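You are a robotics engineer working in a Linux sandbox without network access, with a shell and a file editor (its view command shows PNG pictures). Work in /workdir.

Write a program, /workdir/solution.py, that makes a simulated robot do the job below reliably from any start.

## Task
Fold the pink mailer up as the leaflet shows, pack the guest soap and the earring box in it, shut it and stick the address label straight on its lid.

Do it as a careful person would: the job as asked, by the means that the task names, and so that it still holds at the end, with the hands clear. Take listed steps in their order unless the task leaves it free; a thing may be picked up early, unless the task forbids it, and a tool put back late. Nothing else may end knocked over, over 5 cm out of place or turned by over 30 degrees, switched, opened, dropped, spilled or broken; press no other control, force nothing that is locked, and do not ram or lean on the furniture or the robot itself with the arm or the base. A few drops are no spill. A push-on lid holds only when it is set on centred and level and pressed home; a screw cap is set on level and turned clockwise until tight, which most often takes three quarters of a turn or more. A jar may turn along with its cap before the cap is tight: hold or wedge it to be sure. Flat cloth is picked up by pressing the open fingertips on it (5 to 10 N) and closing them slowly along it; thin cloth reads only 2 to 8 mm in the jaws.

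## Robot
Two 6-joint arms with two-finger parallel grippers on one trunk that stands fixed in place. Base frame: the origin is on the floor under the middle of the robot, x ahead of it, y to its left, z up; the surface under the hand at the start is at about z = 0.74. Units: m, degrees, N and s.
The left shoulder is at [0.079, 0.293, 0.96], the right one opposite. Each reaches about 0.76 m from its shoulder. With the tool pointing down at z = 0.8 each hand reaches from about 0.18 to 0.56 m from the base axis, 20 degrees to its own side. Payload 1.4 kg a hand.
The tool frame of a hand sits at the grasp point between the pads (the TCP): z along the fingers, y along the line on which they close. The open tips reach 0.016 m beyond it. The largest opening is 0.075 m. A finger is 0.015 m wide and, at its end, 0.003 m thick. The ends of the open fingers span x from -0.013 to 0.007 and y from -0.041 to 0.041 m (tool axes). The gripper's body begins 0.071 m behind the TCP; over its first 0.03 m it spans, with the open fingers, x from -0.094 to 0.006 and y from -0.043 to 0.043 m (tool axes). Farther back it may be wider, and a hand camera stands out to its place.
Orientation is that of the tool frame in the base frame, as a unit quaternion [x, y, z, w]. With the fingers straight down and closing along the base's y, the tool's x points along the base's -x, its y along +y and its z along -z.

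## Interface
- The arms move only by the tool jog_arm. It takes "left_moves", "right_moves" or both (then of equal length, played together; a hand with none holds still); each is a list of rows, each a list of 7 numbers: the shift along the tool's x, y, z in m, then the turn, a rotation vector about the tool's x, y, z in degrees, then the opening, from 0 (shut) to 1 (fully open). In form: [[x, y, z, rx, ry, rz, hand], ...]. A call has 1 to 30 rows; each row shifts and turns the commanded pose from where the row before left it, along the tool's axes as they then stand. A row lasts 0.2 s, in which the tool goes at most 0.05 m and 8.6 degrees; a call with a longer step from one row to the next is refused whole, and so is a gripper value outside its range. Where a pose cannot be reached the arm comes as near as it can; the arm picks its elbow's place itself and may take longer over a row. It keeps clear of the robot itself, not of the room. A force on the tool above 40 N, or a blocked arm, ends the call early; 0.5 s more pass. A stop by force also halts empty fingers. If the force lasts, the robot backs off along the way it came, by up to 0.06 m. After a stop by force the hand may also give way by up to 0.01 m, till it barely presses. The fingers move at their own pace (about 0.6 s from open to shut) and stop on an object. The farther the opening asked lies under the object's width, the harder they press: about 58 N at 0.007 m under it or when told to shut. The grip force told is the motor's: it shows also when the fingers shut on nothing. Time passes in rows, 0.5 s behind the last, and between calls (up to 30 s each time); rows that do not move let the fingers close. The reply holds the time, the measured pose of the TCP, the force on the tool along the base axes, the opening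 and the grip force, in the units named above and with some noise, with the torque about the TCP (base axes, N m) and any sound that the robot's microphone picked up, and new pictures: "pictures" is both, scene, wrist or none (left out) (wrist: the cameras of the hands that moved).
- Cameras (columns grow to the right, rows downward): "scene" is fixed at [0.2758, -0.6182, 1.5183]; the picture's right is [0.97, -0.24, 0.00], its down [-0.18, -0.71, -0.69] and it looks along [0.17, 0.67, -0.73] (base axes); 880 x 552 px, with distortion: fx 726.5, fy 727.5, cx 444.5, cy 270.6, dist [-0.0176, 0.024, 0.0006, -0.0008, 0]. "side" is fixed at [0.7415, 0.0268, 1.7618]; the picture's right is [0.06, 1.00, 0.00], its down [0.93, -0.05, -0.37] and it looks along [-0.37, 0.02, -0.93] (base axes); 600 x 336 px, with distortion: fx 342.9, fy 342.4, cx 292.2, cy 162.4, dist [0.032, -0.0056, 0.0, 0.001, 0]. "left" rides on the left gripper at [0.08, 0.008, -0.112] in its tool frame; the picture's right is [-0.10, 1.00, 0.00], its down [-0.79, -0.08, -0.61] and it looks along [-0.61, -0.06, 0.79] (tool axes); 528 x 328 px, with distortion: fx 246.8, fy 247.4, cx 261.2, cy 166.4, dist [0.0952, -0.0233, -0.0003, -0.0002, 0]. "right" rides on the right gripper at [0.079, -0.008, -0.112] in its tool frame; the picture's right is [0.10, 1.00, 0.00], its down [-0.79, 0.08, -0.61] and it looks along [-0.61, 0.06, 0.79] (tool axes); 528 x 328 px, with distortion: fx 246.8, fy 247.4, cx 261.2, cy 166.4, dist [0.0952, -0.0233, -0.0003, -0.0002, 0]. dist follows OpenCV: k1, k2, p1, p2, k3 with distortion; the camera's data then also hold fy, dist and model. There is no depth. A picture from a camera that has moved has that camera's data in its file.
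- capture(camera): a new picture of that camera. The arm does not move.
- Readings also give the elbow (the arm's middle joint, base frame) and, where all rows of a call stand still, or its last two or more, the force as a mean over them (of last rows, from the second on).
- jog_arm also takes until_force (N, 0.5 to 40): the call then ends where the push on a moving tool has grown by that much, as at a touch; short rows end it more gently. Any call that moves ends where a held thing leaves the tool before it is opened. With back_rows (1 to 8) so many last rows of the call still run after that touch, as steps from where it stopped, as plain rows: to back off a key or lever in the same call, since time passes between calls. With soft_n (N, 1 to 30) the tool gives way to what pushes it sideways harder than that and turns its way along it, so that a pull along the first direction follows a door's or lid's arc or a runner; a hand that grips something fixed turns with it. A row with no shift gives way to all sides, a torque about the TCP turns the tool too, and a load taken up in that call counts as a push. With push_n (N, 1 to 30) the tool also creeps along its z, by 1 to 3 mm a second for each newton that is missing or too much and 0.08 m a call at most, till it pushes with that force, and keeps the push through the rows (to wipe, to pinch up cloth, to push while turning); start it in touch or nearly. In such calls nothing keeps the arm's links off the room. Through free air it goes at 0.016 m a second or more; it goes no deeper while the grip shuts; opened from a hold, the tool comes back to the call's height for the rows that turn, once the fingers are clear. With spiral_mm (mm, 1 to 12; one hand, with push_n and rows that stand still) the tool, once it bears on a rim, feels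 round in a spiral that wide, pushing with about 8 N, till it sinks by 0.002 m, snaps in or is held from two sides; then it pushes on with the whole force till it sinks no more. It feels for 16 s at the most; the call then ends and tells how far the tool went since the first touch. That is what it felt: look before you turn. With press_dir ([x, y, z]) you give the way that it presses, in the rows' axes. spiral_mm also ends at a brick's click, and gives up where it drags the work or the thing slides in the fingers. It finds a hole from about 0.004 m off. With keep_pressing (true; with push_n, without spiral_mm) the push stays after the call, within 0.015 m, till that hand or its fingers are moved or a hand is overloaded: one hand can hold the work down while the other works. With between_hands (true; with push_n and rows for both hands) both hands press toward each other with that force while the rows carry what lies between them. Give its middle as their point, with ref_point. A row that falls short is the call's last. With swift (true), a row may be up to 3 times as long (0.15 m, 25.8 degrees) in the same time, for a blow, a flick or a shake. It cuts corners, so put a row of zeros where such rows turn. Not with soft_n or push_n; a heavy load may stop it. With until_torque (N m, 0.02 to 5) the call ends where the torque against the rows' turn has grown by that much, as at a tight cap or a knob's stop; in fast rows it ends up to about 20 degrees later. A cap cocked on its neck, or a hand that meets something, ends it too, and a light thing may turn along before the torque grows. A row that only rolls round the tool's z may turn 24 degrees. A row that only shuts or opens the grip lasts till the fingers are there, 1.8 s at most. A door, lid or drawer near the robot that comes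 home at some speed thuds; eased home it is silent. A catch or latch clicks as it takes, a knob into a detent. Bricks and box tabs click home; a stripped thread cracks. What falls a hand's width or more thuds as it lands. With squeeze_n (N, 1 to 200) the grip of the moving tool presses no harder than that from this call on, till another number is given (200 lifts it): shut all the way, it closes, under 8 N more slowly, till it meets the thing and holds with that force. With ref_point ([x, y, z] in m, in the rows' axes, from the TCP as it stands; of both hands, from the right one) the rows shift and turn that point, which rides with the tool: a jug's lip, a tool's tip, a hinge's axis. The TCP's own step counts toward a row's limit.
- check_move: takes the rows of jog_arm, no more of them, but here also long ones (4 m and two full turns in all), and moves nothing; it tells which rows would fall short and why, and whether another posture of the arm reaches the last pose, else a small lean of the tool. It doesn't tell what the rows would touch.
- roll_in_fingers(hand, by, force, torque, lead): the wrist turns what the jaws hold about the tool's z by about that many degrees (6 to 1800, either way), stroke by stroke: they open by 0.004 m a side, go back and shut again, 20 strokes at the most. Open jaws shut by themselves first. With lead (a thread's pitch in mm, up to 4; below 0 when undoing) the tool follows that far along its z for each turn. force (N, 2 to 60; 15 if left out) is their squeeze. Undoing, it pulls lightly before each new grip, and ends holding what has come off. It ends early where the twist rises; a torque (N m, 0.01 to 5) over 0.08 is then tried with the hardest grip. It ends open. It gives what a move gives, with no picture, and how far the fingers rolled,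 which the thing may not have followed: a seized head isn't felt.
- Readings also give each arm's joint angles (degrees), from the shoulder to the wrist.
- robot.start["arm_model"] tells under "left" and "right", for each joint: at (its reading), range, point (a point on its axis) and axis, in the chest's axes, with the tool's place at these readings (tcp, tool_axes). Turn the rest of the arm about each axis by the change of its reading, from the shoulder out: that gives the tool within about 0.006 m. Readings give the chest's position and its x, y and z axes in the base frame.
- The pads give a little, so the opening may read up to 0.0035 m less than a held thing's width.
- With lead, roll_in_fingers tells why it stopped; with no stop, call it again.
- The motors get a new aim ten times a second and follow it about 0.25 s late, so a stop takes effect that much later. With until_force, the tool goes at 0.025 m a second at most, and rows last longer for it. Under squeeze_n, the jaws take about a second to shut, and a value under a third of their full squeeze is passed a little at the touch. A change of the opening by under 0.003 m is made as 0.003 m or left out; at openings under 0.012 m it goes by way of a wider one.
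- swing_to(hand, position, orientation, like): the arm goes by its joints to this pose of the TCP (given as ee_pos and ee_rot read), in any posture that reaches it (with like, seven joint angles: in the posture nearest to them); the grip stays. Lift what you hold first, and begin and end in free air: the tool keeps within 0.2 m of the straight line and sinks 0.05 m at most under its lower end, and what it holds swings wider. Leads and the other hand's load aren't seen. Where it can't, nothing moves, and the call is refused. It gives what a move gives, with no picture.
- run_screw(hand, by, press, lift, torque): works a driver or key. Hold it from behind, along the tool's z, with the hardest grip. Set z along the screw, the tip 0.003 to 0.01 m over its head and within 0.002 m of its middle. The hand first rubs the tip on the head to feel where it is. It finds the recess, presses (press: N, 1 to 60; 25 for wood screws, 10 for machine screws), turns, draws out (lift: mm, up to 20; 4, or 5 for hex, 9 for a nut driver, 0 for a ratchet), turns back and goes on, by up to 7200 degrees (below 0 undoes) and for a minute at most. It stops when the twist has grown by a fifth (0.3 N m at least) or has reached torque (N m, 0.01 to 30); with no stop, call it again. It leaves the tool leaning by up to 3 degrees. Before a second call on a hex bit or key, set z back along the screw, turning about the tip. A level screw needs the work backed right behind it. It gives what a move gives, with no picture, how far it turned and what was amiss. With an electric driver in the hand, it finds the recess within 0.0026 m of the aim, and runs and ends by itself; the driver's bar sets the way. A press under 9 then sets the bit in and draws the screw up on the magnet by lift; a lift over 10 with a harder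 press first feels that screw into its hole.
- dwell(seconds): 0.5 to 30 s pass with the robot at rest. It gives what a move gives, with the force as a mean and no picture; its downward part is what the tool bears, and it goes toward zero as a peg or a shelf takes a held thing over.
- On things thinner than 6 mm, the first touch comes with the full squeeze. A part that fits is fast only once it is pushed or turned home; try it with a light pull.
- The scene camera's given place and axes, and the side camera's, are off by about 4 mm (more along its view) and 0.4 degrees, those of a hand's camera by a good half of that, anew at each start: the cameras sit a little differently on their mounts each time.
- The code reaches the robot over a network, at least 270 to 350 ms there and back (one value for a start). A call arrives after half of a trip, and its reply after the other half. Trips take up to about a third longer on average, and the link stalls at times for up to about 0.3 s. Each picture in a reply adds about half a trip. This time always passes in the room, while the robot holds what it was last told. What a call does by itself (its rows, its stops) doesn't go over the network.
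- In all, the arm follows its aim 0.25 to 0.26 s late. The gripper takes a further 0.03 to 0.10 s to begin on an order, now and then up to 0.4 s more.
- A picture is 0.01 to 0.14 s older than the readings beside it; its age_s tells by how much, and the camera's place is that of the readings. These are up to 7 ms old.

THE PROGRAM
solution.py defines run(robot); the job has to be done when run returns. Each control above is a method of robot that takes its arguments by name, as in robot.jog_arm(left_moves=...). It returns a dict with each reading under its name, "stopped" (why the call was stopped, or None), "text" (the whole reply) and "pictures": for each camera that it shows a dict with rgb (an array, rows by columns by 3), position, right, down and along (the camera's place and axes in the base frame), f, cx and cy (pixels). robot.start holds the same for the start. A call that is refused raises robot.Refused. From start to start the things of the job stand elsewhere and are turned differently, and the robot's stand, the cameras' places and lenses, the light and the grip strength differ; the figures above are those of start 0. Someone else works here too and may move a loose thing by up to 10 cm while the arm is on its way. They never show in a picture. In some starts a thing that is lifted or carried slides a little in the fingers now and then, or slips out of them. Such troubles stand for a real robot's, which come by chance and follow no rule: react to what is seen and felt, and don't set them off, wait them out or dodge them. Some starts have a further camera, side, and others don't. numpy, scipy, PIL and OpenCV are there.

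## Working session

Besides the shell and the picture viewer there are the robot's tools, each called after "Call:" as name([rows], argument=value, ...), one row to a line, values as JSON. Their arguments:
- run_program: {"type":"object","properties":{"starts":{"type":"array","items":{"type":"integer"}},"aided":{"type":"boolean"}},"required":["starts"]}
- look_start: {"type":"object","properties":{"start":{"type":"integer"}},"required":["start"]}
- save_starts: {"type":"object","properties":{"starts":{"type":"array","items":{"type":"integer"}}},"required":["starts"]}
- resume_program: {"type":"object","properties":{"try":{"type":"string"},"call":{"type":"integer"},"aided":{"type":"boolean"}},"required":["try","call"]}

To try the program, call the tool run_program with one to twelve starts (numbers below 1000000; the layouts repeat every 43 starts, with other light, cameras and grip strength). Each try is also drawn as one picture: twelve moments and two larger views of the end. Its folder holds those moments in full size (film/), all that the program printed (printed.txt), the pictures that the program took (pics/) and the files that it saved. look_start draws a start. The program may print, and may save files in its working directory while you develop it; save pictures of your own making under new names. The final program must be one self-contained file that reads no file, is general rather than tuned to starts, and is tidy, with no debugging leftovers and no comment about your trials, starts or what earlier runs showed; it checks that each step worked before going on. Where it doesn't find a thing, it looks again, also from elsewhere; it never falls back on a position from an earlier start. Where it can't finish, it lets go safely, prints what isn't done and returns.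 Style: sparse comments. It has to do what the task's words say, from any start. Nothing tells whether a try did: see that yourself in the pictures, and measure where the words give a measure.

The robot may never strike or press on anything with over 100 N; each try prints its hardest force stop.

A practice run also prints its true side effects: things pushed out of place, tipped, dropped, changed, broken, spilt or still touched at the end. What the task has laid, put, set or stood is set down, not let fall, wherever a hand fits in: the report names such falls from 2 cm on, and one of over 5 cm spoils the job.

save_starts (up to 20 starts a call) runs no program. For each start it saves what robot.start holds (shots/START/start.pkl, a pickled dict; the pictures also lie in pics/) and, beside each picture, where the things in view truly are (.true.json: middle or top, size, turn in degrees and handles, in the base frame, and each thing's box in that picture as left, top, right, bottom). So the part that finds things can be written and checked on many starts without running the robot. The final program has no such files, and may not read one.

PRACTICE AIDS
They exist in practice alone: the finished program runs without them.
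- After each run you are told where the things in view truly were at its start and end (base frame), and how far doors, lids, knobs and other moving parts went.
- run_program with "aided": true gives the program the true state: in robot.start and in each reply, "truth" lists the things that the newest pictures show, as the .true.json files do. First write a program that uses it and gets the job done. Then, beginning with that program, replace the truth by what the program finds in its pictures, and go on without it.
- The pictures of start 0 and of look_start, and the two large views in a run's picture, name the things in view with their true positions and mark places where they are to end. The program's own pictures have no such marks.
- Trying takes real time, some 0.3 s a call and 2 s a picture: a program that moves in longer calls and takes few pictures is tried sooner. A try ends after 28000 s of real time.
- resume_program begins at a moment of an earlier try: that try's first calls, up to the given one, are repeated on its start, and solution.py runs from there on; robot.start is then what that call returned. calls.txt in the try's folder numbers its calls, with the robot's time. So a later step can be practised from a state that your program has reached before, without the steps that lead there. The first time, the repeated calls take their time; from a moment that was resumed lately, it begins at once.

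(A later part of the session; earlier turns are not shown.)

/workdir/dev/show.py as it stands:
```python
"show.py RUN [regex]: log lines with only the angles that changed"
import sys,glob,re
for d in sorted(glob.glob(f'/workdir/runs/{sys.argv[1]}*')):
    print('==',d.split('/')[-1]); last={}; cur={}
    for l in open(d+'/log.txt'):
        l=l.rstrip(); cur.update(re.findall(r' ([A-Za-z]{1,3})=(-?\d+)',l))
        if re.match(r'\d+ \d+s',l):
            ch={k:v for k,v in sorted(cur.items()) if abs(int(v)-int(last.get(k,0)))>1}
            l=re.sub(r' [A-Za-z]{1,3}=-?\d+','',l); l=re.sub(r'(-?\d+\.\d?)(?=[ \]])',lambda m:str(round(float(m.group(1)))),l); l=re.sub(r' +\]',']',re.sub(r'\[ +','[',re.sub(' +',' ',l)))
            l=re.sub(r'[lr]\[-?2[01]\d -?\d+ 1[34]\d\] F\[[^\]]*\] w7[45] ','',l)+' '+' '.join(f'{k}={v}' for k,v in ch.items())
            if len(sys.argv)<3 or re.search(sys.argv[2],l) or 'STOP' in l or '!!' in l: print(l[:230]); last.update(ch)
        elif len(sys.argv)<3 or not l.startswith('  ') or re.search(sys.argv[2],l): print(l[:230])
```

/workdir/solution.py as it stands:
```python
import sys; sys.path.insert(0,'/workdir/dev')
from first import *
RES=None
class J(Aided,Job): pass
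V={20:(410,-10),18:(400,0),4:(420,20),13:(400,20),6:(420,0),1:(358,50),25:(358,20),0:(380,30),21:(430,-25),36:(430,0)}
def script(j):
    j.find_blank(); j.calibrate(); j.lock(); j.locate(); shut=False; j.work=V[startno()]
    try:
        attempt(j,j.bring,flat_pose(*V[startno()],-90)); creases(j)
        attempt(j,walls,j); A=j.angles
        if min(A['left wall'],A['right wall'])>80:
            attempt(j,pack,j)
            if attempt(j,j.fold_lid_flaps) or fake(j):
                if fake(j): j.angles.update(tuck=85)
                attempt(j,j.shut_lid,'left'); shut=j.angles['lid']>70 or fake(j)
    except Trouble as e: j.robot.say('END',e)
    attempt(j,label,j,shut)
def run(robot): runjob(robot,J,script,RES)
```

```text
truly, at the end (base frame, m): pink mailer middle [0.369, 0.052, 0.761], turned -105.0 degrees; guest soap middle [0.574, 0.233, 0.749], turned 175.0 degrees; pink mailer inside top [0.374, 0.051, 0.761], turned -105.0 degrees; earring box middle [0.431, 0.361, 0.749], turned 165.0 degrees; address label middle [0.301, -0.11, 0.838], turned -133.0 degrees; pink mailer right inner wall middle [0.319, -0.132, 0.763], turned to 0.0 degrees (shut 90.0, open 0.0); pink mailer left inner wall middle [0.436, 0.213, 0.813], turned to 1.1 degrees (shut 90.0, open 0.0); pink mailer right wall top middle [0.328, -0.1, 0.762], turned to 0.0 degrees (shut 90.0, open 0.0); pink mailer left wall top middle [0.422, 0.19, 0.795], turned to 1.0 degrees (shut 90.0, open 0.0); pink mailer left front ear middle [0.374, 0.146, 0.806], turned to 85.1 degrees (shut 90.0, open 0.0); pink mailer right front ear middle [0.326, -0.027, 0.806], turned to 96.4 degrees (shut 90.0, open 0.0); pink mailer right outer wall middle [0.337, -0.068, 0.762], turned to 0.7 degrees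 (shut 90.0, open 0.0); pink mailer left outer wall middle [0.407, 0.165, 0.777], turned to 34.2 degrees (shut 90.0, open 0.0); pink mailer right back ear middle [0.419, -0.055, 0.764], turned to 89.9 degrees (shut 90.0, open 0.0); pink mailer front wall middle [0.329, 0.063, 0.811], turned to 77.2 degrees (shut 90.0, open 0.0); pink mailer left back ear middle [0.467, 0.117, 0.764], turned to 92.1 degrees (shut 90.0, open 0.0)
truly, parts that move: pink mailer left inner wall turns from 90 (shut) to 0 (open) degrees: -0 at the start, -0 to 6.8 on the way, 1.1 at the end; pink mailer back wall turns from 90 (shut) to 0 (open) degrees: -0 at the start, -0 to 60.1 on the way, 22.5 at the end; pink mailer left wall top turns from 90 (shut) to 0 (open) degrees: -0 at the start, -0 to 7.6 on the way, 1 at the end; pink mailer right back ear turns from 90 (shut) to 0 (open) degrees: 0 at the start, 0 to 172 on the way, 89.9 at the end; pink mailer left outer wall turns from 90 (shut) to 0 (open) degrees: -0 at the start, -0 to 75.5 on the way, 34.2 at the end; pink mailer right outer wall turns from 90 (shut) to 0 (open) degrees: -0 at the start, -0 to 3.5 on the way, 0.7 at the end; pink mailer left back ear turns from 90 (shut) to 0 (open) degrees: 0 at the start, 0 to 172 on the way, 92.1 at the end; pink mailer right wall top turns from 90 (shut) to 0 (open) degrees: -0 at the start, -0 to -0 on the way, 0 at the end

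start 25: the program ran to its end; ended at 342 s after 113 calls; force stops 0; side effects: order label is still touched; order label does not stay where it was left; picture: runs/043_start25/film.png
truly, at the start (base frame, m): pink mailer middle [0.292, 0.095, 0.741], turned -88.0 degrees; guest soap middle [0.449, 0.282, 0.749], turned -14.0 degrees; pink mailer inside top [0.296, 0.095, 0.743], turned -88.0 degrees; earring box middle [0.393, 0.404, 0.749], turned 20.0 degrees; address label middle [0.536, -0.273, 0.815], turned -125.0 degrees; pink mailer right outer wall middle [0.295, -0.029, 0.741], turned to -0.0 degrees (shut 90.0, open 0.0); pink mailer right wall top middle [0.296, -0.063, 0.741], turned to -0.0 degrees (shut 90.0, open 0.0); pink mailer right front ear middle [0.214, -0.02, 0.741], turned to -0.0 degrees (shut 90.0, open 0.0); pink mailer right inner wall middle [0.297, -0.096, 0.741], turned to -0.0 degrees (shut 90.0, open 0.0); pink mailer right back ear middle [0.375, -0.015, 0.741], turned to 0.0 degrees (shut 90.0, open 0.0); pink mailer front wall middle [0.21, 0.093, 0.741], turned to 0.0 degrees (shut 90.0, open 0.0); pink mailer back wall middle [0.374, 0.097, 0.741], turned to -0.0 degrees (shut 90.0, open 0.0); pink mailer left inner wall middle [0.286, 0.286, 0.741], turned to -0.0 degrees (shut 90.0, open 0.0); pink mailer right lid wing middle [0.457, -0.005, 0.741], turned to 0.0 degrees (shut 90.0, open 0.0); pink mailer left wall top middle [0.287, 0.253, 0.741], turned to -0.0 degrees (shut 90.0, open 0.0); pink mailer left outer wall middle [0.288, 0.219, 0.741], turned to -0.0 degrees (shut 90.0, open 0.0)
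truly, at the end (base frame, m): pink mailer middle [0.349, -0.023, 0.779], turned -90.0 degrees; guest soap middle [0.449, 0.282, 0.749], turned -14.0 degrees; earring box middle [0.393, 0.404, 0.749], turned 20.0 degrees; address label middle [0.319, -0.274, 0.857], turned 43.0 degrees; pink mailer left wall top middle [0.385, 0.11, 0.813], turned to 37.3 degrees (shut 90.0, open 0.0); pink mailer left front ear middle [0.349, 0.068, 0.827], turned to 87.6 degrees (shut 90.0, open 0.0); pink mailer right wall top middle [0.387, -0.154, 0.814], turned to 42.9 degrees (shut 90.0, open 0.0); pink mailer right front ear middle [0.349, -0.114, 0.827], turned to 86.9 degrees (shut 90.0, open 0.0); pink mailer left outer wall middle [0.366, 0.09, 0.795], turned to 49.5 degrees (shut 90.0, open 0.0); pink mailer left inner wall middle [0.397, 0.084, 0.824], turned to 68.0 degrees (shut 90.0, open 0.0); pink mailer right outer wall middle [0.367, -0.135, 0.795], turned to 51.3 degrees (shut 90.0, open 0.0); pink mailer right inner wall middle [0.396, -0.126, 0.823], turned to 66.6 degrees (shut 90.0, open 0.0); pink mailer left back ear middle [0.414, 0.067, 0.764], turned to 89.5 degrees (shut 90.0, open 0.0); pink mailer right back ear middle [0.414, -0.115, 0.764], turned to 84.1 degrees (shut 90.0, open 0.0); pink mailer front wall middle [0.331, -0.023, 0.841], turned to 78.3 degrees (shut 90.0, open 0.0); pink mailer left lid wing middle [0.496, 0.082, 0.742], turned to 1.3 degrees (shut 90.0, open 0.0)
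truly, parts that move: pink mailer right outer wall turns from 90 (shut) to 0 (open) degrees: -0 at the start, -0 to 90.8 on the way, 51.3 at the end; pink mailer right wall top turns from 90 (shut) to 0 (open) degrees: -0 at the start, -0 to 79.4 on the way, 42.9 at the end; pink mailer right front ear turns from 90 (shut) to 0 (open) degrees: -0 at the start, -37.8 to 172 on the way, 86.9 at the end; pink mailer right inner wall turns from 90 (shut) to 0 (open) degrees: -0 at the start, -0 to 112.5 on the way, 66.6 at the end; pink mailer right back ear turns from 90 (shut) to 0 (open) degrees: 0 at the start, 0 to 172 on the way, 84.1 at the end; pink mailer front wall turns from 90 (shut) to 0 (open) degrees: 0 at the start, 0 to 150.6 on the way, 78.3 at the end; pink mailer back wall turns from 90 (shut) to 0 (open) degrees: -0 at the start, -0 to 92.7 on the way, 46.6 at the end; pink mailer left inner wall turns from 90 (shut) to 0 (open) degrees: -0 at the start, -0 to 117 on the way, 68 at the end

start 0: the program ran to its end; ended at 353 s after 119 calls; force stops 0; side effects: order label is still touched; picture: runs/043_start0/film.png
truly, at the start (base frame, m): pink mailer middle [0.386, -0.06, 0.741], turned -70.0 degrees; guest soap middle [0.367, 0.275, 0.749], turned 19.0 degrees; pink mailer inside top [0.39, -0.059, 0.743], turned -70.0 degrees; earring box middle [0.305, 0.379, 0.749], turned 116.0 degrees; address label middle [0.536, -0.235, 0.815], turned -65.0 degrees; pink mailer left inner wall middle [0.319, 0.119, 0.741], turned to -0.0 degrees (shut 90.0, open 0.0); pink mailer left wall top middle [0.331, 0.088, 0.741], turned to -0.0 degrees (shut 90.0, open 0.0); pink mailer left outer wall middle [0.343, 0.056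, 0.741], turned to -0.0 degrees (shut 90.0, open 0.0); pink mailer left back ear middle [0.422, 0.073, 0.741], turned to 0.0 degrees (shut 90.0, open 0.0); pink mailer front wall middle [0.309, -0.089, 0.741], turned to 0.0 degrees (shut 90.0, open 0.0); pink mailer left front ear middle [0.271, 0.017, 0.741], turned to -0.0 degrees (shut 90.0, open 0.0); pink mailer left lid wing middle [0.502, 0.094, 0.741], turned to 0.0 degrees (shut 90.0, open 0.0); pink mailer right front ear middle [0.35, -0.194, 0.741], turned to -0.0 degrees (shut 90.0, open 0.0); pink mailer back wall middle [0.463, -0.032, 0.741], turned to -0.0 degrees (shut 90.0, open 0.0); pink mailer right outer wall middle [0.429, -0.176, 0.741], turned to -0.0 degrees (shut 90.0, open 0.0); pink mailer lid middle [0.538, -0.004, 0.741], turned to -0.0 degrees (shut 90.0, open 0.0)
truly, at the end (base frame, m): pink mailer middle [0.421, -0.012, 0.779], turned -85.0 degrees; guest soap middle [0.37, 0.269, 0.749], turned 18.0 degrees; pink mailer inside top [0.425, -0.012, 0.777], turned -85.0 degrees; earring box middle [0.305, 0.379, 0.749], turned 116.0 degrees; address label middle [0.393, -0.257, 0.851], turned 45.0 degrees; pink mailer left wall top middle [0.446, 0.124, 0.813], turned to 35.9 degrees (shut 90.0, open 0.0); pink mailer left front ear middle [0.413, 0.078, 0.827], turned to 87.7 degrees (shut 90.0, open 0.0); pink mailer right front ear middle [0.429, -0.102, 0.827], turned to 87.8 degrees (shut 90.0, open 0.0); pink mailer right wall top middle [0.47, -0.14, 0.814], turned to 39.6 degrees (shut 90.0, open 0.0); pink mailer left inner wall middle [0.459, 0.099, 0.824], turned to 69.7 degrees (shut 90.0, open 0.0); pink mailer left outer wall middle [0.428, 0.102, 0.795], turned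 to 48.9 degrees (shut 90.0, open 0.0); pink mailer right outer wall middle [0.448, -0.123, 0.795], turned to 51.1 degrees (shut 90.0, open 0.0); pink mailer right inner wall middle [0.478, -0.112, 0.824], turned to 67.1 degrees (shut 90.0, open 0.0); pink mailer left back ear middle [0.477, 0.084, 0.764], turned to 87.6 degrees (shut 90.0, open 0.0); pink mailer right back ear middle [0.493, -0.098, 0.764], turned to 85.3 degrees (shut 90.0, open 0.0); pink mailer front wall middle [0.404, -0.014, 0.841], turned to 79.5 degrees (shut 90.0, open 0.0)
truly, parts that move: pink mailer left inner wall turns from 90 (shut) to 0 (open) degrees: -0 at the start, -1.9 to 118.9 on the way, 69.7 at the end; pink mailer left wall top turns from 90 (shut) to 0 (open) degrees: -0 at the start, -1.6 to 65 on the way, 35.9 at the end; pink mailer left outer wall turns from 90 (shut) to 0 (open) degrees: -0 at the start, -0 to 90.6 on the way, 48.9 at the end; pink mailer left back ear turns from 90 (shut) to 0 (open) degrees: 0 at the start, 0 to 172 on the way, 87.6 at the end; pink mailer front wall turns from 90 (shut) to 0 (open) degrees: 0 at the start, 0 to 150 on the way, 79.5 at the end; pink mailer left front ear turns from 90 (shut) to 0 (open) degrees: -0 at the start, -36.7 to 172 on the way, 87.7 at the end; pink mailer left lid wing turns from 90 (shut) to 0 (open) degrees: 0 at the start, 0 to 0.2 on the way, 0.2 at the end; pink mailer right front ear turns from 90 (shut) to 0 (open) degrees: -0 at the start, -36.7 to 172 on the way, 87.8 at the end

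start 21: the program ran to its end; ended at 421 s after 138 calls; force stops 0; side effects: none; picture: runs/043_start21/film.png
truly, at the start (base frame, m): pink mailer middle [0.468, -0.017, 0.741], turned 65.0 degrees; guest soap middle [0.475, 0.299, 0.749], turned -138.0 degrees; pink mailer inside top [0.464, -0.015, 0.743], turned 65.0 degrees; earring box middle [0.361, 0.304, 0.749], turned -103.0 degrees; address label middle [0.596, -0.43, 0.815], turned -76.0 degrees; pink mailer left back ear middle [0.348, -0.085, 0.741], turned to 0.0 degrees (shut 90.0, open 0.0); pink mailer right lid wing middle [0.364, 0.146, 0.741], turned to 0.0 degrees (shut 90.0, open 0.0); pink mailer tuck flap middle [0.25, 0.083, 0.741], turned to -0.0 degrees (shut 90.0, open 0.0); pink mailer left lid wing middle [0.277, -0.044, 0.741], turned to 0.0 degrees (shut 90.0, open 0.0); pink mailer lid middle [0.32, 0.051, 0.741], turned to -0.0 degrees (shut 90.0, open 0.0); pink mailer left wall top middle [0.402, -0.16, 0.741], turned to -0.0 degrees (shut 90.0, open 0.0); pink mailer left outer wall middle [0.416, -0.129, 0.741], turned to -0.0 degrees (shut 90.0, open 0.0); pink mailer left inner wall middle [0.388, -0.19, 0.741], turned to -0.0 degrees (shut 90.0, open 0.0); pink mailer right back ear middle [0.441, 0.119, 0.741], turned to 0.0 degrees (shut 90.0, open 0.0); pink mailer back wall middle [0.393, 0.018, 0.741], turned to -0.0 degrees (shut 90.0, open 0.0); pink mailer left front ear middle [0.494, -0.153, 0.741], turned to -0.0 degrees (shut 90.0, open 0.0)
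truly, at the end (base frame, m): pink mailer middle [0.374, -0.067, 0.774], turned -68.0 degrees; guest soap middle [0.475, 0.299, 0.749], turned -138.0 degrees; pink mailer inside top [0.378, -0.066, 0.773], turned -68.0 degrees; earring box middle [0.361, 0.304, 0.749], turned -103.0 degrees; address label middle [0.373, -0.295, 0.841], turned 44.0 degrees; pink mailer left wall top middle [0.354, 0.069, 0.813], turned to 36.3 degrees (shut 90.0, open 0.0); pink mailer left inner wall middle [0.374, 0.048, 0.825], turned to 67.7 degrees (shut 90.0, open 0.0); pink mailer left outer wall middle [0.346, 0.044, 0.792], turned to 49.1 degrees (shut 90.0, open 0.0); pink mailer left front ear middle [0.335, 0.015, 0.823], turned to 88.3 degrees (shut 90.0, open 0.0); pink mailer right front ear middle [0.402, -0.154, 0.823], turned to 87.6 degrees (shut 90.0, open 0.0); pink mailer right wall top middle [0.453, -0.178, 0.814], turned to 41.0 degrees (shut 90.0, open 0.0); pink mailer right outer wall middle [0.43, -0.166, 0.793], turned to 51.0 degrees (shut 90.0, open 0.0); pink mailer left back ear middle [0.404, 0.042, 0.765], turned to 89.4 degrees (shut 90.0, open 0.0); pink mailer right inner wall middle [0.452, -0.149, 0.825], turned to 64.1 degrees (shut 90.0, open 0.0); pink mailer front wall middle [0.35, -0.077, 0.834], turned to 77.8 degrees (shut 90.0, open 0.0); pink mailer left lid wing middle [0.475, 0.085, 0.742], turned to -0.2 degrees (shut 90.0, open 0.0)
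truly, parts that move: pink mailer left back ear turns from 90 (shut) to 0 (open) degrees: 0 at the start, 0 to 172 on the way, 89.4 at the end; pink mailer right lid wing turns from 90 (shut) to 0 (open) degrees: 0 at the start, 0 to 0.2 on the way, 0.2 at the end; pink mailer tuck flap turns from 90 (shut) to 0 (open) degrees: -0 at the start, -0 to 0.6 on the way, 0.6 at the end; pink mailer left lid wing turns from 90 (shut) to 0 (open) degrees: 0 at the start, -4.6 to 0.2 on the way, -0.2 at the end; pink mailer lid turns from 90 (shut) to 0 (open) degrees: -0 at the start, -1.5 to 0.4 on the way, -1.5 at the end; pink mailer left wall top turns from 90 (shut) to 0 (open) degrees: -0 at the start, -0 to 68.1 on the way, 36.3 at the end; pink mailer left outer wall turns from 90 (shut) to 0 (open) degrees: -0 at the start, -0 to 91.6 on the way, 49.1 at the end; pink mailer left inner wall turns from 90 (shut) to 0 (open) degrees: -0 at the start, -0 to 116.6 on the way, 67.7 at the end

start 36: the program ran to its end; ended at 222 s after 83 calls; force stops 0; side effects: none; picture: runs/043_start36/film.png
truly, at the start (base frame, m): pink mailer middle [0.528, -0.051, 0.741], turned 89.0 degrees; guest soap middle [0.411, 0.32, 0.749], turned -67.0 degrees; pink mailer inside top [0.524, -0.051, 0.743], turned 89.0 degrees; earring box middle [0.518, 0.415, 0.749], turned 90.0 degrees; address label middle [0.464, -0.361, 0.815], turned -124.0 degrees; pink mailer left lid wing middle [0.364, -0.153, 0.741], turned to 0.0 degrees (shut 90.0, open 0.0); pink mailer tuck flap middle [0.289, -0.047, 0.741], turned to -0.0 degrees (shut 90.0, open 0.0); pink mailer lid middle [0.366, -0.048, 0.741], turned to -0.0 degrees (shut 90.0, open 0.0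); pink mailer left back ear middle [0.446, -0.162, 0.741], turned to 0.0 degrees (shut 90.0, open 0.0); pink mailer back wall middle [0.446, -0.05, 0.741], turned to -0.0 degrees (shut 90.0, open 0.0); pink mailer right lid wing middle [0.367, 0.056, 0.741], turned to 0.0 degrees (shut 90.0, open 0.0); pink mailer right back ear middle [0.45, 0.063, 0.741], turned to 0.0 degrees (shut 90.0, open 0.0); pink mailer left outer wall middle [0.526, -0.175, 0.741], turned to -0.0 degrees (shut 90.0, open 0.0); pink mailer left wall top middle [0.526, -0.209, 0.741], turned to -0.0 degrees (shut 90.0, open 0.0); pink mailer left inner wall middle [0.525, -0.242, 0.741], turned to -0.0 degrees (shut 90.0, open 0.0); pink mailer right inner wall middle [0.531, 0.14, 0.741], turned to -0.0 degrees (shut 90.0, open 0.0)
truly, at the end (base frame, m): pink mailer middle [0.43, 0.023, 0.759], turned -81.0 degrees; guest soap middle [0.411, 0.32, 0.749], turned -67.0 degrees; earring box middle [0.518, 0.415, 0.749], turned 90.0 degrees; address label middle [0.365, -0.162, 0.842], turned -131.0 degrees; pink mailer right front ear middle [0.373, -0.1, 0.787], turned to 0.1 degrees (shut 90.0, open 0.0); pink mailer left inner wall middle [0.401, 0.211, 0.76], turned to 0.0 degrees (shut 90.0, open 0.0); pink mailer left wall top middle [0.406, 0.179, 0.76], turned to 0.0 degrees (shut 90.0, open 0.0); pink mailer right inner wall middle [0.459, -0.166, 0.759], turned to -0.0 degrees (shut 90.0, open 0.0); pink mailer right wall top middle [0.454, -0.133, 0.759], turned to -0.1 degrees (shut 90.0, open 0.0); pink mailer left front ear middle [0.338, 0.122, 0.787], turned to 0.3 degrees (shut 90.0, open 0.0); pink mailer left outer wall middle [0.411, 0.145, 0.76], turned to 0.3 degrees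 (shut 90.0, open 0.0); pink mailer right outer wall middle [0.449, -0.1, 0.759], turned to 0.0 degrees (shut 90.0, open 0.0); pink mailer left back ear middle [0.493, 0.123, 0.764], turned to 91.8 degrees (shut 90.0, open 0.0); pink mailer right back ear middle [0.52, -0.054, 0.764], turned to 89.9 degrees (shut 90.0, open 0.0); pink mailer front wall middle [0.354, 0.011, 0.788], turned to 1.2 degrees (shut 90.0, open 0.0); pink mailer left lid wing middle [0.571, 0.15, 0.742], turned to 0.1 degrees (shut 90.0, open 0.0)
truly, parts that move: pink mailer left lid wing turns from 90 (shut) to 0 (open) degrees: 0 at the start, 0 to 0.1 on the way, 0.1 at the end; pink mailer tuck flap turns from 90 (shut) to 0 (open) degrees: -0 at the start, -0 to -0 on the way, 0 at the end; pink mailer lid turns from 90 (shut) to 0 (open) degrees: -0 at the start, -0 to 0.1 on the way, 0.1 at the end; pink mailer left back ear turns from 90 (shut) to 0 (open) degrees: 0 at the start, 0 to 172 on the way, 91.8 at the end; pink mailer back wall turns from 90 (shut) to 0 (open) degrees: -0 at the start, -0 to 50 on the way, 19.7 at the end; pink mailer right lid wing turns from 90 (shut) to 0 (open) degrees: 0 at the start, 0 to 0.1 on the way, 0.1 at the end; pink mailer right back ear turns from 90 (shut) to 0 (open) degrees: 0 at the start, 0 to 172 on the way, 89.9 at the end; pink mailer left outer wall turns from 90 (shut) to 0 (open) degrees: -0 at the start, -0 to 0.3 on the way, 0.3 at the end
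```

```bash
cd /workdir; python3 dev/show.py 043_start20 'crease_side|fold_front:' | cut -c1-170;  python3 dev/show.py 043_start13 'crease_back|fold_front:' | cut -c1-170 | head -20
```

```text
== 043_start20
32 102s fold_front:273 r[23 87 7] F[2 4 18] w0 M(8,6,-1,t23) B=22 LBE=93 RBE=90
33 107s fold_front:278 l[-36 -66 27] F[0 1 2] w75 M(7,-1,-1,t15) B=15 LW=2 RW=2
34 110s fold_front:281 r[39 -7 4] F[3 0 23] w0 M(2,11,-8) B=18 F=3 LW=0
35 114s fold_front:287 l[-37 0 62] F[-3 -4 0] w30 r[49 -14 3] F[3 1 24] w0 M(7,4,-1) F=1 RW=0
TROUBLE fold_front the front wall did not come up ['fold_front:290']
38 122s fold_front:273 r[24 86 7] F[1 4 17] w0 M(7,3,-1,t18) 
39 127s fold_front:278 l[-35 -66 28] F[0 0 2] w75 M(7,2,-1,t15) B=15 LW=2 RW=2
40 131s fold_front:281 r[31 22 4] F[2 -3 24] w0 M(4,5,-2) B=18 F=13
41 134s fold_front:287 l[-36 -10 56] F[-2 -5 3] w30 r[36 21 2] F[1 5 24] w0 M(6,12,-6) F=110 LW=0 RW=0
42 136s fold_front:293 l[-33 2 31] F[-1 -7 20] w24 r[37 15 2] F[2 3 22] w0 M(7,5,-1) F=150 LFE=-38 RFE=-38
TROUBLE crease_side a pose is out of reach ['crease_side:301', '<lambda>:300', 'pin:178', 'arrive:38']
TROUBLE crease_side a pose is out of reach ['crease_side:301', '<lambda>:300', 'pin:178', 'arrive:38']
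TROUBLE crease_side a pose is out of reach ['crease_side:301', '<lambda>:300', 'pin:178', 'arrive:38']
END gave up crease_side
wall 1112
== 043_start13
33 99s crease_back:262 r[89 38 43] F[1 0 3] w2 M(8,-26,1,t2) B=54 F=2 LBE=92 RBE=92
34 100s crease_back:262 r[89 36 43] F[1 -2 4] w2 M(8,-26,1,t2) B=58
35 106s crease_back:264 r[89 59 97] F[0 1 -2] w36 M(5,0,-2,t24) B=24 RBE=89
38 114s fold_front:273 r[26 86 8] F[1 4 17] w0 M(7,-16,-2,t24) 
39 118s fold_front:278 l[-35 -69 28] F[-1 0 3] w75 M(7,-19,-2,t16) B=16 LW=2 RW=2
40 122s fold_front:281 r[32 20 5] F[2 1 26] w0 M(-2,-5,-4) B=19
41 125s fold_front:287 l[-36 -3 61] F[-1 -4 1] w30 r[44 10 4] F[2 1 22] w0 M(8,-15,-2) 
TROUBLE fold_front the front wall did not come up ['fold_front:290']
44 134s fold_front:273 r[25 88 8] F[5 -4 17] w0 M(8,-15,-2,t20) LW=0
45 138s fold_front:278 l[-34 -69 28] F[0 -1 1] w75 M(8,-16,-2,t16) B=16 LW=2
46 142s fold_front:281 r[34 17 5] F[3 -2 27] w0 M(-1,-4,-8) B=19 LW=0
47 145s fold_front:287 l[-37 -1 62] F[0 -1 1] w30 r[46 7 4] F[4 2 21] w0 M(10,-14,-2) 
TROUBLE fold_front the front wall did not come up ['fold_front:290']
50 154s fold_front:273 l[-198 -74 140] F[0 2 0] w75 r[26 87 8] F[4 -1 17] w0 M(10,-11,-2,t20) 
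51 158s fold_front:278 l[-35 -68 28] F[-1 -1 2] w75 M(10,-15,-2,t15) B=16 LW=2
52 162s fold_front:281 r[32 20 4] F[4 -1 27] w0 M(2,-6,-6) B=19
53 165s fold_front:287 l[-38 -2 61] F[0 0 2] w30 r[41 12 4] F[3 2 22] w0 M(11,-13,-2) 
TROUBLE fold_front the front wall did not come up ['fold_front:290']
END gave up fold_front
```

```bash
cd /workdir; for n in 25 21; do python3 dev/show.py 043_start$n 'raise_back|roll_side|lock_side|let_go' | cut -c1-150 | grep -v '^ '; done
```

```text
== 043_start25
74 232s raise_back:351 l[-89 49 50] F[0 -2 8] w2 M(1,-4,-2) B=57 F=78 LBE=91 LFE=93 LW=33 RBE=89 RFE=95 RW=33
75 234s raise_back:351 l[-89 48 50] F[-1 -1 8] w2 M(1,-4,-2) 
77 241s raise_back:354 l[-89 40 103] F[1 1 -2] w36 M(2,2,-0) 
78 247s raise_back:356 r[91 23 40] F[0 -2 14] w2 M(2,2,-0) B=93 L=-7
79 249s raise_back:366 r[91 19 40] F[-1 4 12] w2 M(2,1,-0,t1) 
80 253s roll_side:376 l[-197 -8 52] F[-1 0 3] w0 M(2,0,-0,t1) L=-5
81 257s roll_side:380 l[-88 0 55] F[-17 -4 10] w66 M(23,4,-2) LBE=109 LI=12 LT=43 LW=91 LWg=-8 RBE=91
82 261s roll_side:383 l[-73 -1 20] F[0 -3 3] w35 M(17,3,-1) LBE=92 LFE=89 LI=96 LT=66 LW=89
83 264s roll_side:384 l[-80 -1 19] F[6 3 2] w9 M(13,3,-2) B=91 LBE=90 LI=114
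84 266s lock_side:395 l[-81 -4 17] F[5 1 10] w9 M(13,3,-2) LI=117 LT=63
85 268s lock_side:395 l[-82 -5 16] F[5 2 14] w9 M(13,3,-2) 
86 270s lock_side:395 l[-82 -8 14] F[4 -1 18] w9 M(13,3,-2) 
87 272s lock_side:395 l[-82 -8 13] F[5 3 18] w9 M(13,3,-2) 
88 274s lock_side:398 l[-79 -3 16] F[0 -1 19] w8 M(13,3,-2) LI=114 LT=66
89 277s let_go:403 r[91 6 115] F[0 1 -2] w30 M(13,3,-1) F=80 L=-2 LWg=-2
91 284s roll_side:376 r[199 -11 50] F[0 0 3] w0 M(2,1,-1) 
92 289s roll_side:380 r[78 -9 56] F[3 -3 2] w66 M(1,2,-0) RBE=104 RI=10 RT=63 RW=91
93 294s roll_side:383 r[75 -6 20] F[2 -1 3] w35 M(1,2,-0) RBE=92 RFE=93 RI=72 RT=79
94 296s roll_side:384 r[88 -6 19] F[1 -1 0] w8 M(1,2,-0) RBE=90 RFE=90 RI=112 RT=68
95 298s lock_side:395 r[89 -7 17] F[-3 3 9] w9 M(1,2,-0) 
96 300s lock_side:395 r[89 -7 17] F[1 -1 8] w9 M(1,2,-0) 
97 302s lock_side:395 r[89 -7 17] F[-3 2 9] w9 M(1,2,-0) 
98 304s lock_side:395 r[89 -7 17] F[1 -1 7] w9 M(1,2,-0) 
99 306s lock_side:398 r[90 -6 18] F[-4 0 6] w8 M(1,2,-0) 
101 311s let_go:403 l[-107 16 89] F[-1 1 -3] w24 M(-7,36,-0,t2) LI=69 LT=38 LW=51
102 314s let_go:403 r[98 12 92] F[1 1 -3] w24 M(26,8,4,t25) RI=101 RT=61 RW=89
wall 1567
== 043_start21
90 289s raise_back:351 l[-87 67 55] F[0 1 7] w2 M(-6,-5,2) B=29 F=76 LBE=90 LFE=92 LW=33 RBE=90 RFE=95 RW=34
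91 291s raise_back:351 l[-87 61 56] F[-1 2 6] w2 M(-6,-4,3) B=36
93 298s raise_back:354 l[-85 44 99] F[3 3 -3] w36 M(-9,-4,1) 
94 305s raise_back:356 r[89 30 47] F[0 -2 8] w2 M(-9,-2,2) B=77
95 307s raise_back:356 r[89 26 42] F[2 -6 19] w2 M(-9,-1,2) B=81
96 311s raise_back:360 r[88 18 38] F[0 0 19] w2 M(-9,-1,2,t1) B=87
97 313s raise_back:364 r[92 -8 43] F[-1 4 4] w2 M(-3,-29,2,t1) 
98 315s raise_back:366 r[88 13 40] F[-1 3 8] w2 M(-8,-6,1) 
99 319s roll_side:376 l[-196 -10 48] F[-2 1 3] w0 M(-8,-2,1) 
100 324s roll_side:380 l[-83 -10 49] F[-12 -5 7] w66 M(21,-18,13) LBE=127 LFE=96 LI=5 LT=50 LW=92 LWg=-5 RBE=105
101 328s roll_side:383 l[-67 -2 21] F[0 1 2] w36 M(14,-9,6) LBE=91 LFE=89 LI=94 LT=66 LW=89 RBE=98 RFE=93 RW=32
102 331s roll_side:384 l[-78 -2 19] F[8 5 0] w9 M(5,-9,5) LI=113 RBE=96
103 333s lock_side:395 l[-80 -4 16] F[3 2 14] w10 M(5,-9,5) 
104 335s lock_side:395 l[-81 -6 14] F[3 1 14] w10 M(5,-9,5) LI=117 LT=63
105 337s lock_side:395 l[-83 -7 10] F[3 3 14] w10 M(5,-9,5) 
106 339s lock_side:395 l[-83 -8 9] F[4 3 12] w10 M(5,-9,5) LI=115
107 341s lock_side:398 l[-79 -5 11] F[1 -1 18] w9 M(5,-9,5) LT=66
108 344s let_go:403 r[85 2 121] F[0 2 -3] w30 M(5,-11,4,t1) F=80 L=-2 LI=112 LT=68 RBE=92
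110 351s roll_side:376 r[195 -10 50] F[2 2 0] w0 M(-8,-3,-0,t1) LWg=-2
111 356s roll_side:380 r[77 -10 55] F[2 3 0] w67 M(-8,-3,-0,t1) RBE=109 RFE=98 RI=11 RT=67 RW=91
112 359s roll_side:383 r[75 -6 21] F[-1 -1 3] w35 M(-9,-4,-0) RBE=92 RFE=93 RI=72 RT=80
113 362s roll_side:384 r[88 -6 19] F[-2 1 1] w8 M(-9,-4,-0) RBE=90 RFE=90 RI=112 RT=68
114 364s lock_side:395 r[88 -9 17] F[-2 3 10] w9 M(-9,-4,-0) 
115 366s lock_side:395 r[88 -10 15] F[-1 1 15] w9 M(-9,-4,-0) RI=110 RT=70
116 368s lock_side:395 r[89 -12 12] F[-1 3 16] w9 M(-9,-4,-0) 
117 370s lock_side:395 r[88 -14 10] F[-2 4 14] w9 M(-9,-4,-0) RT=72
118 372s lock_side:398 r[86 -9 13] F[-1 5 12] w8 M(-9,-4,-0) RI=108
120 377s let_go:403 l[-135 -11 81] F[-1 0 -2] w24 M(-44,-11,1,t1) LI=70 LT=37 LW=52 RI=110
121 380s let_go:403 r[68 -30 87] F[1 0 -3] w24 M(-12,-39,6,t24) LW=48 RI=104 RT=60 RW=89
wall 1874
```

```bash
cd /workdir && wc -l dev/*.py solution.py
```

```text
    24 dev/common.py
   623 dev/core.py
     5 dev/dry.py
    96 dev/exp.py
    91 dev/first.py
    29 dev/fric.py
    26 dev/geom.py
   130 dev/harness.py
   584 dev/job.py
   564 dev/job_ctx10.py
   392 dev/job_ctx9.py
   155 dev/job_old.py
    24 dev/kfit.py
    24 dev/kin.py
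    74 dev/lib.py
    18 dev/local.py
    59 dev/outl.py
     8 dev/pics.py
    16 dev/replay.py
    30 dev/scan.py
    20 dev/sheet.py
    12 dev/show.py
   143 dev/sim.py
    22 dev/stiff.py
    15 dev/summ.py
    26 dev/t_fing.py
    15 dev/t_fing2.py
    35 dev/wfit.py
    18 solution.py
  3278 total
```

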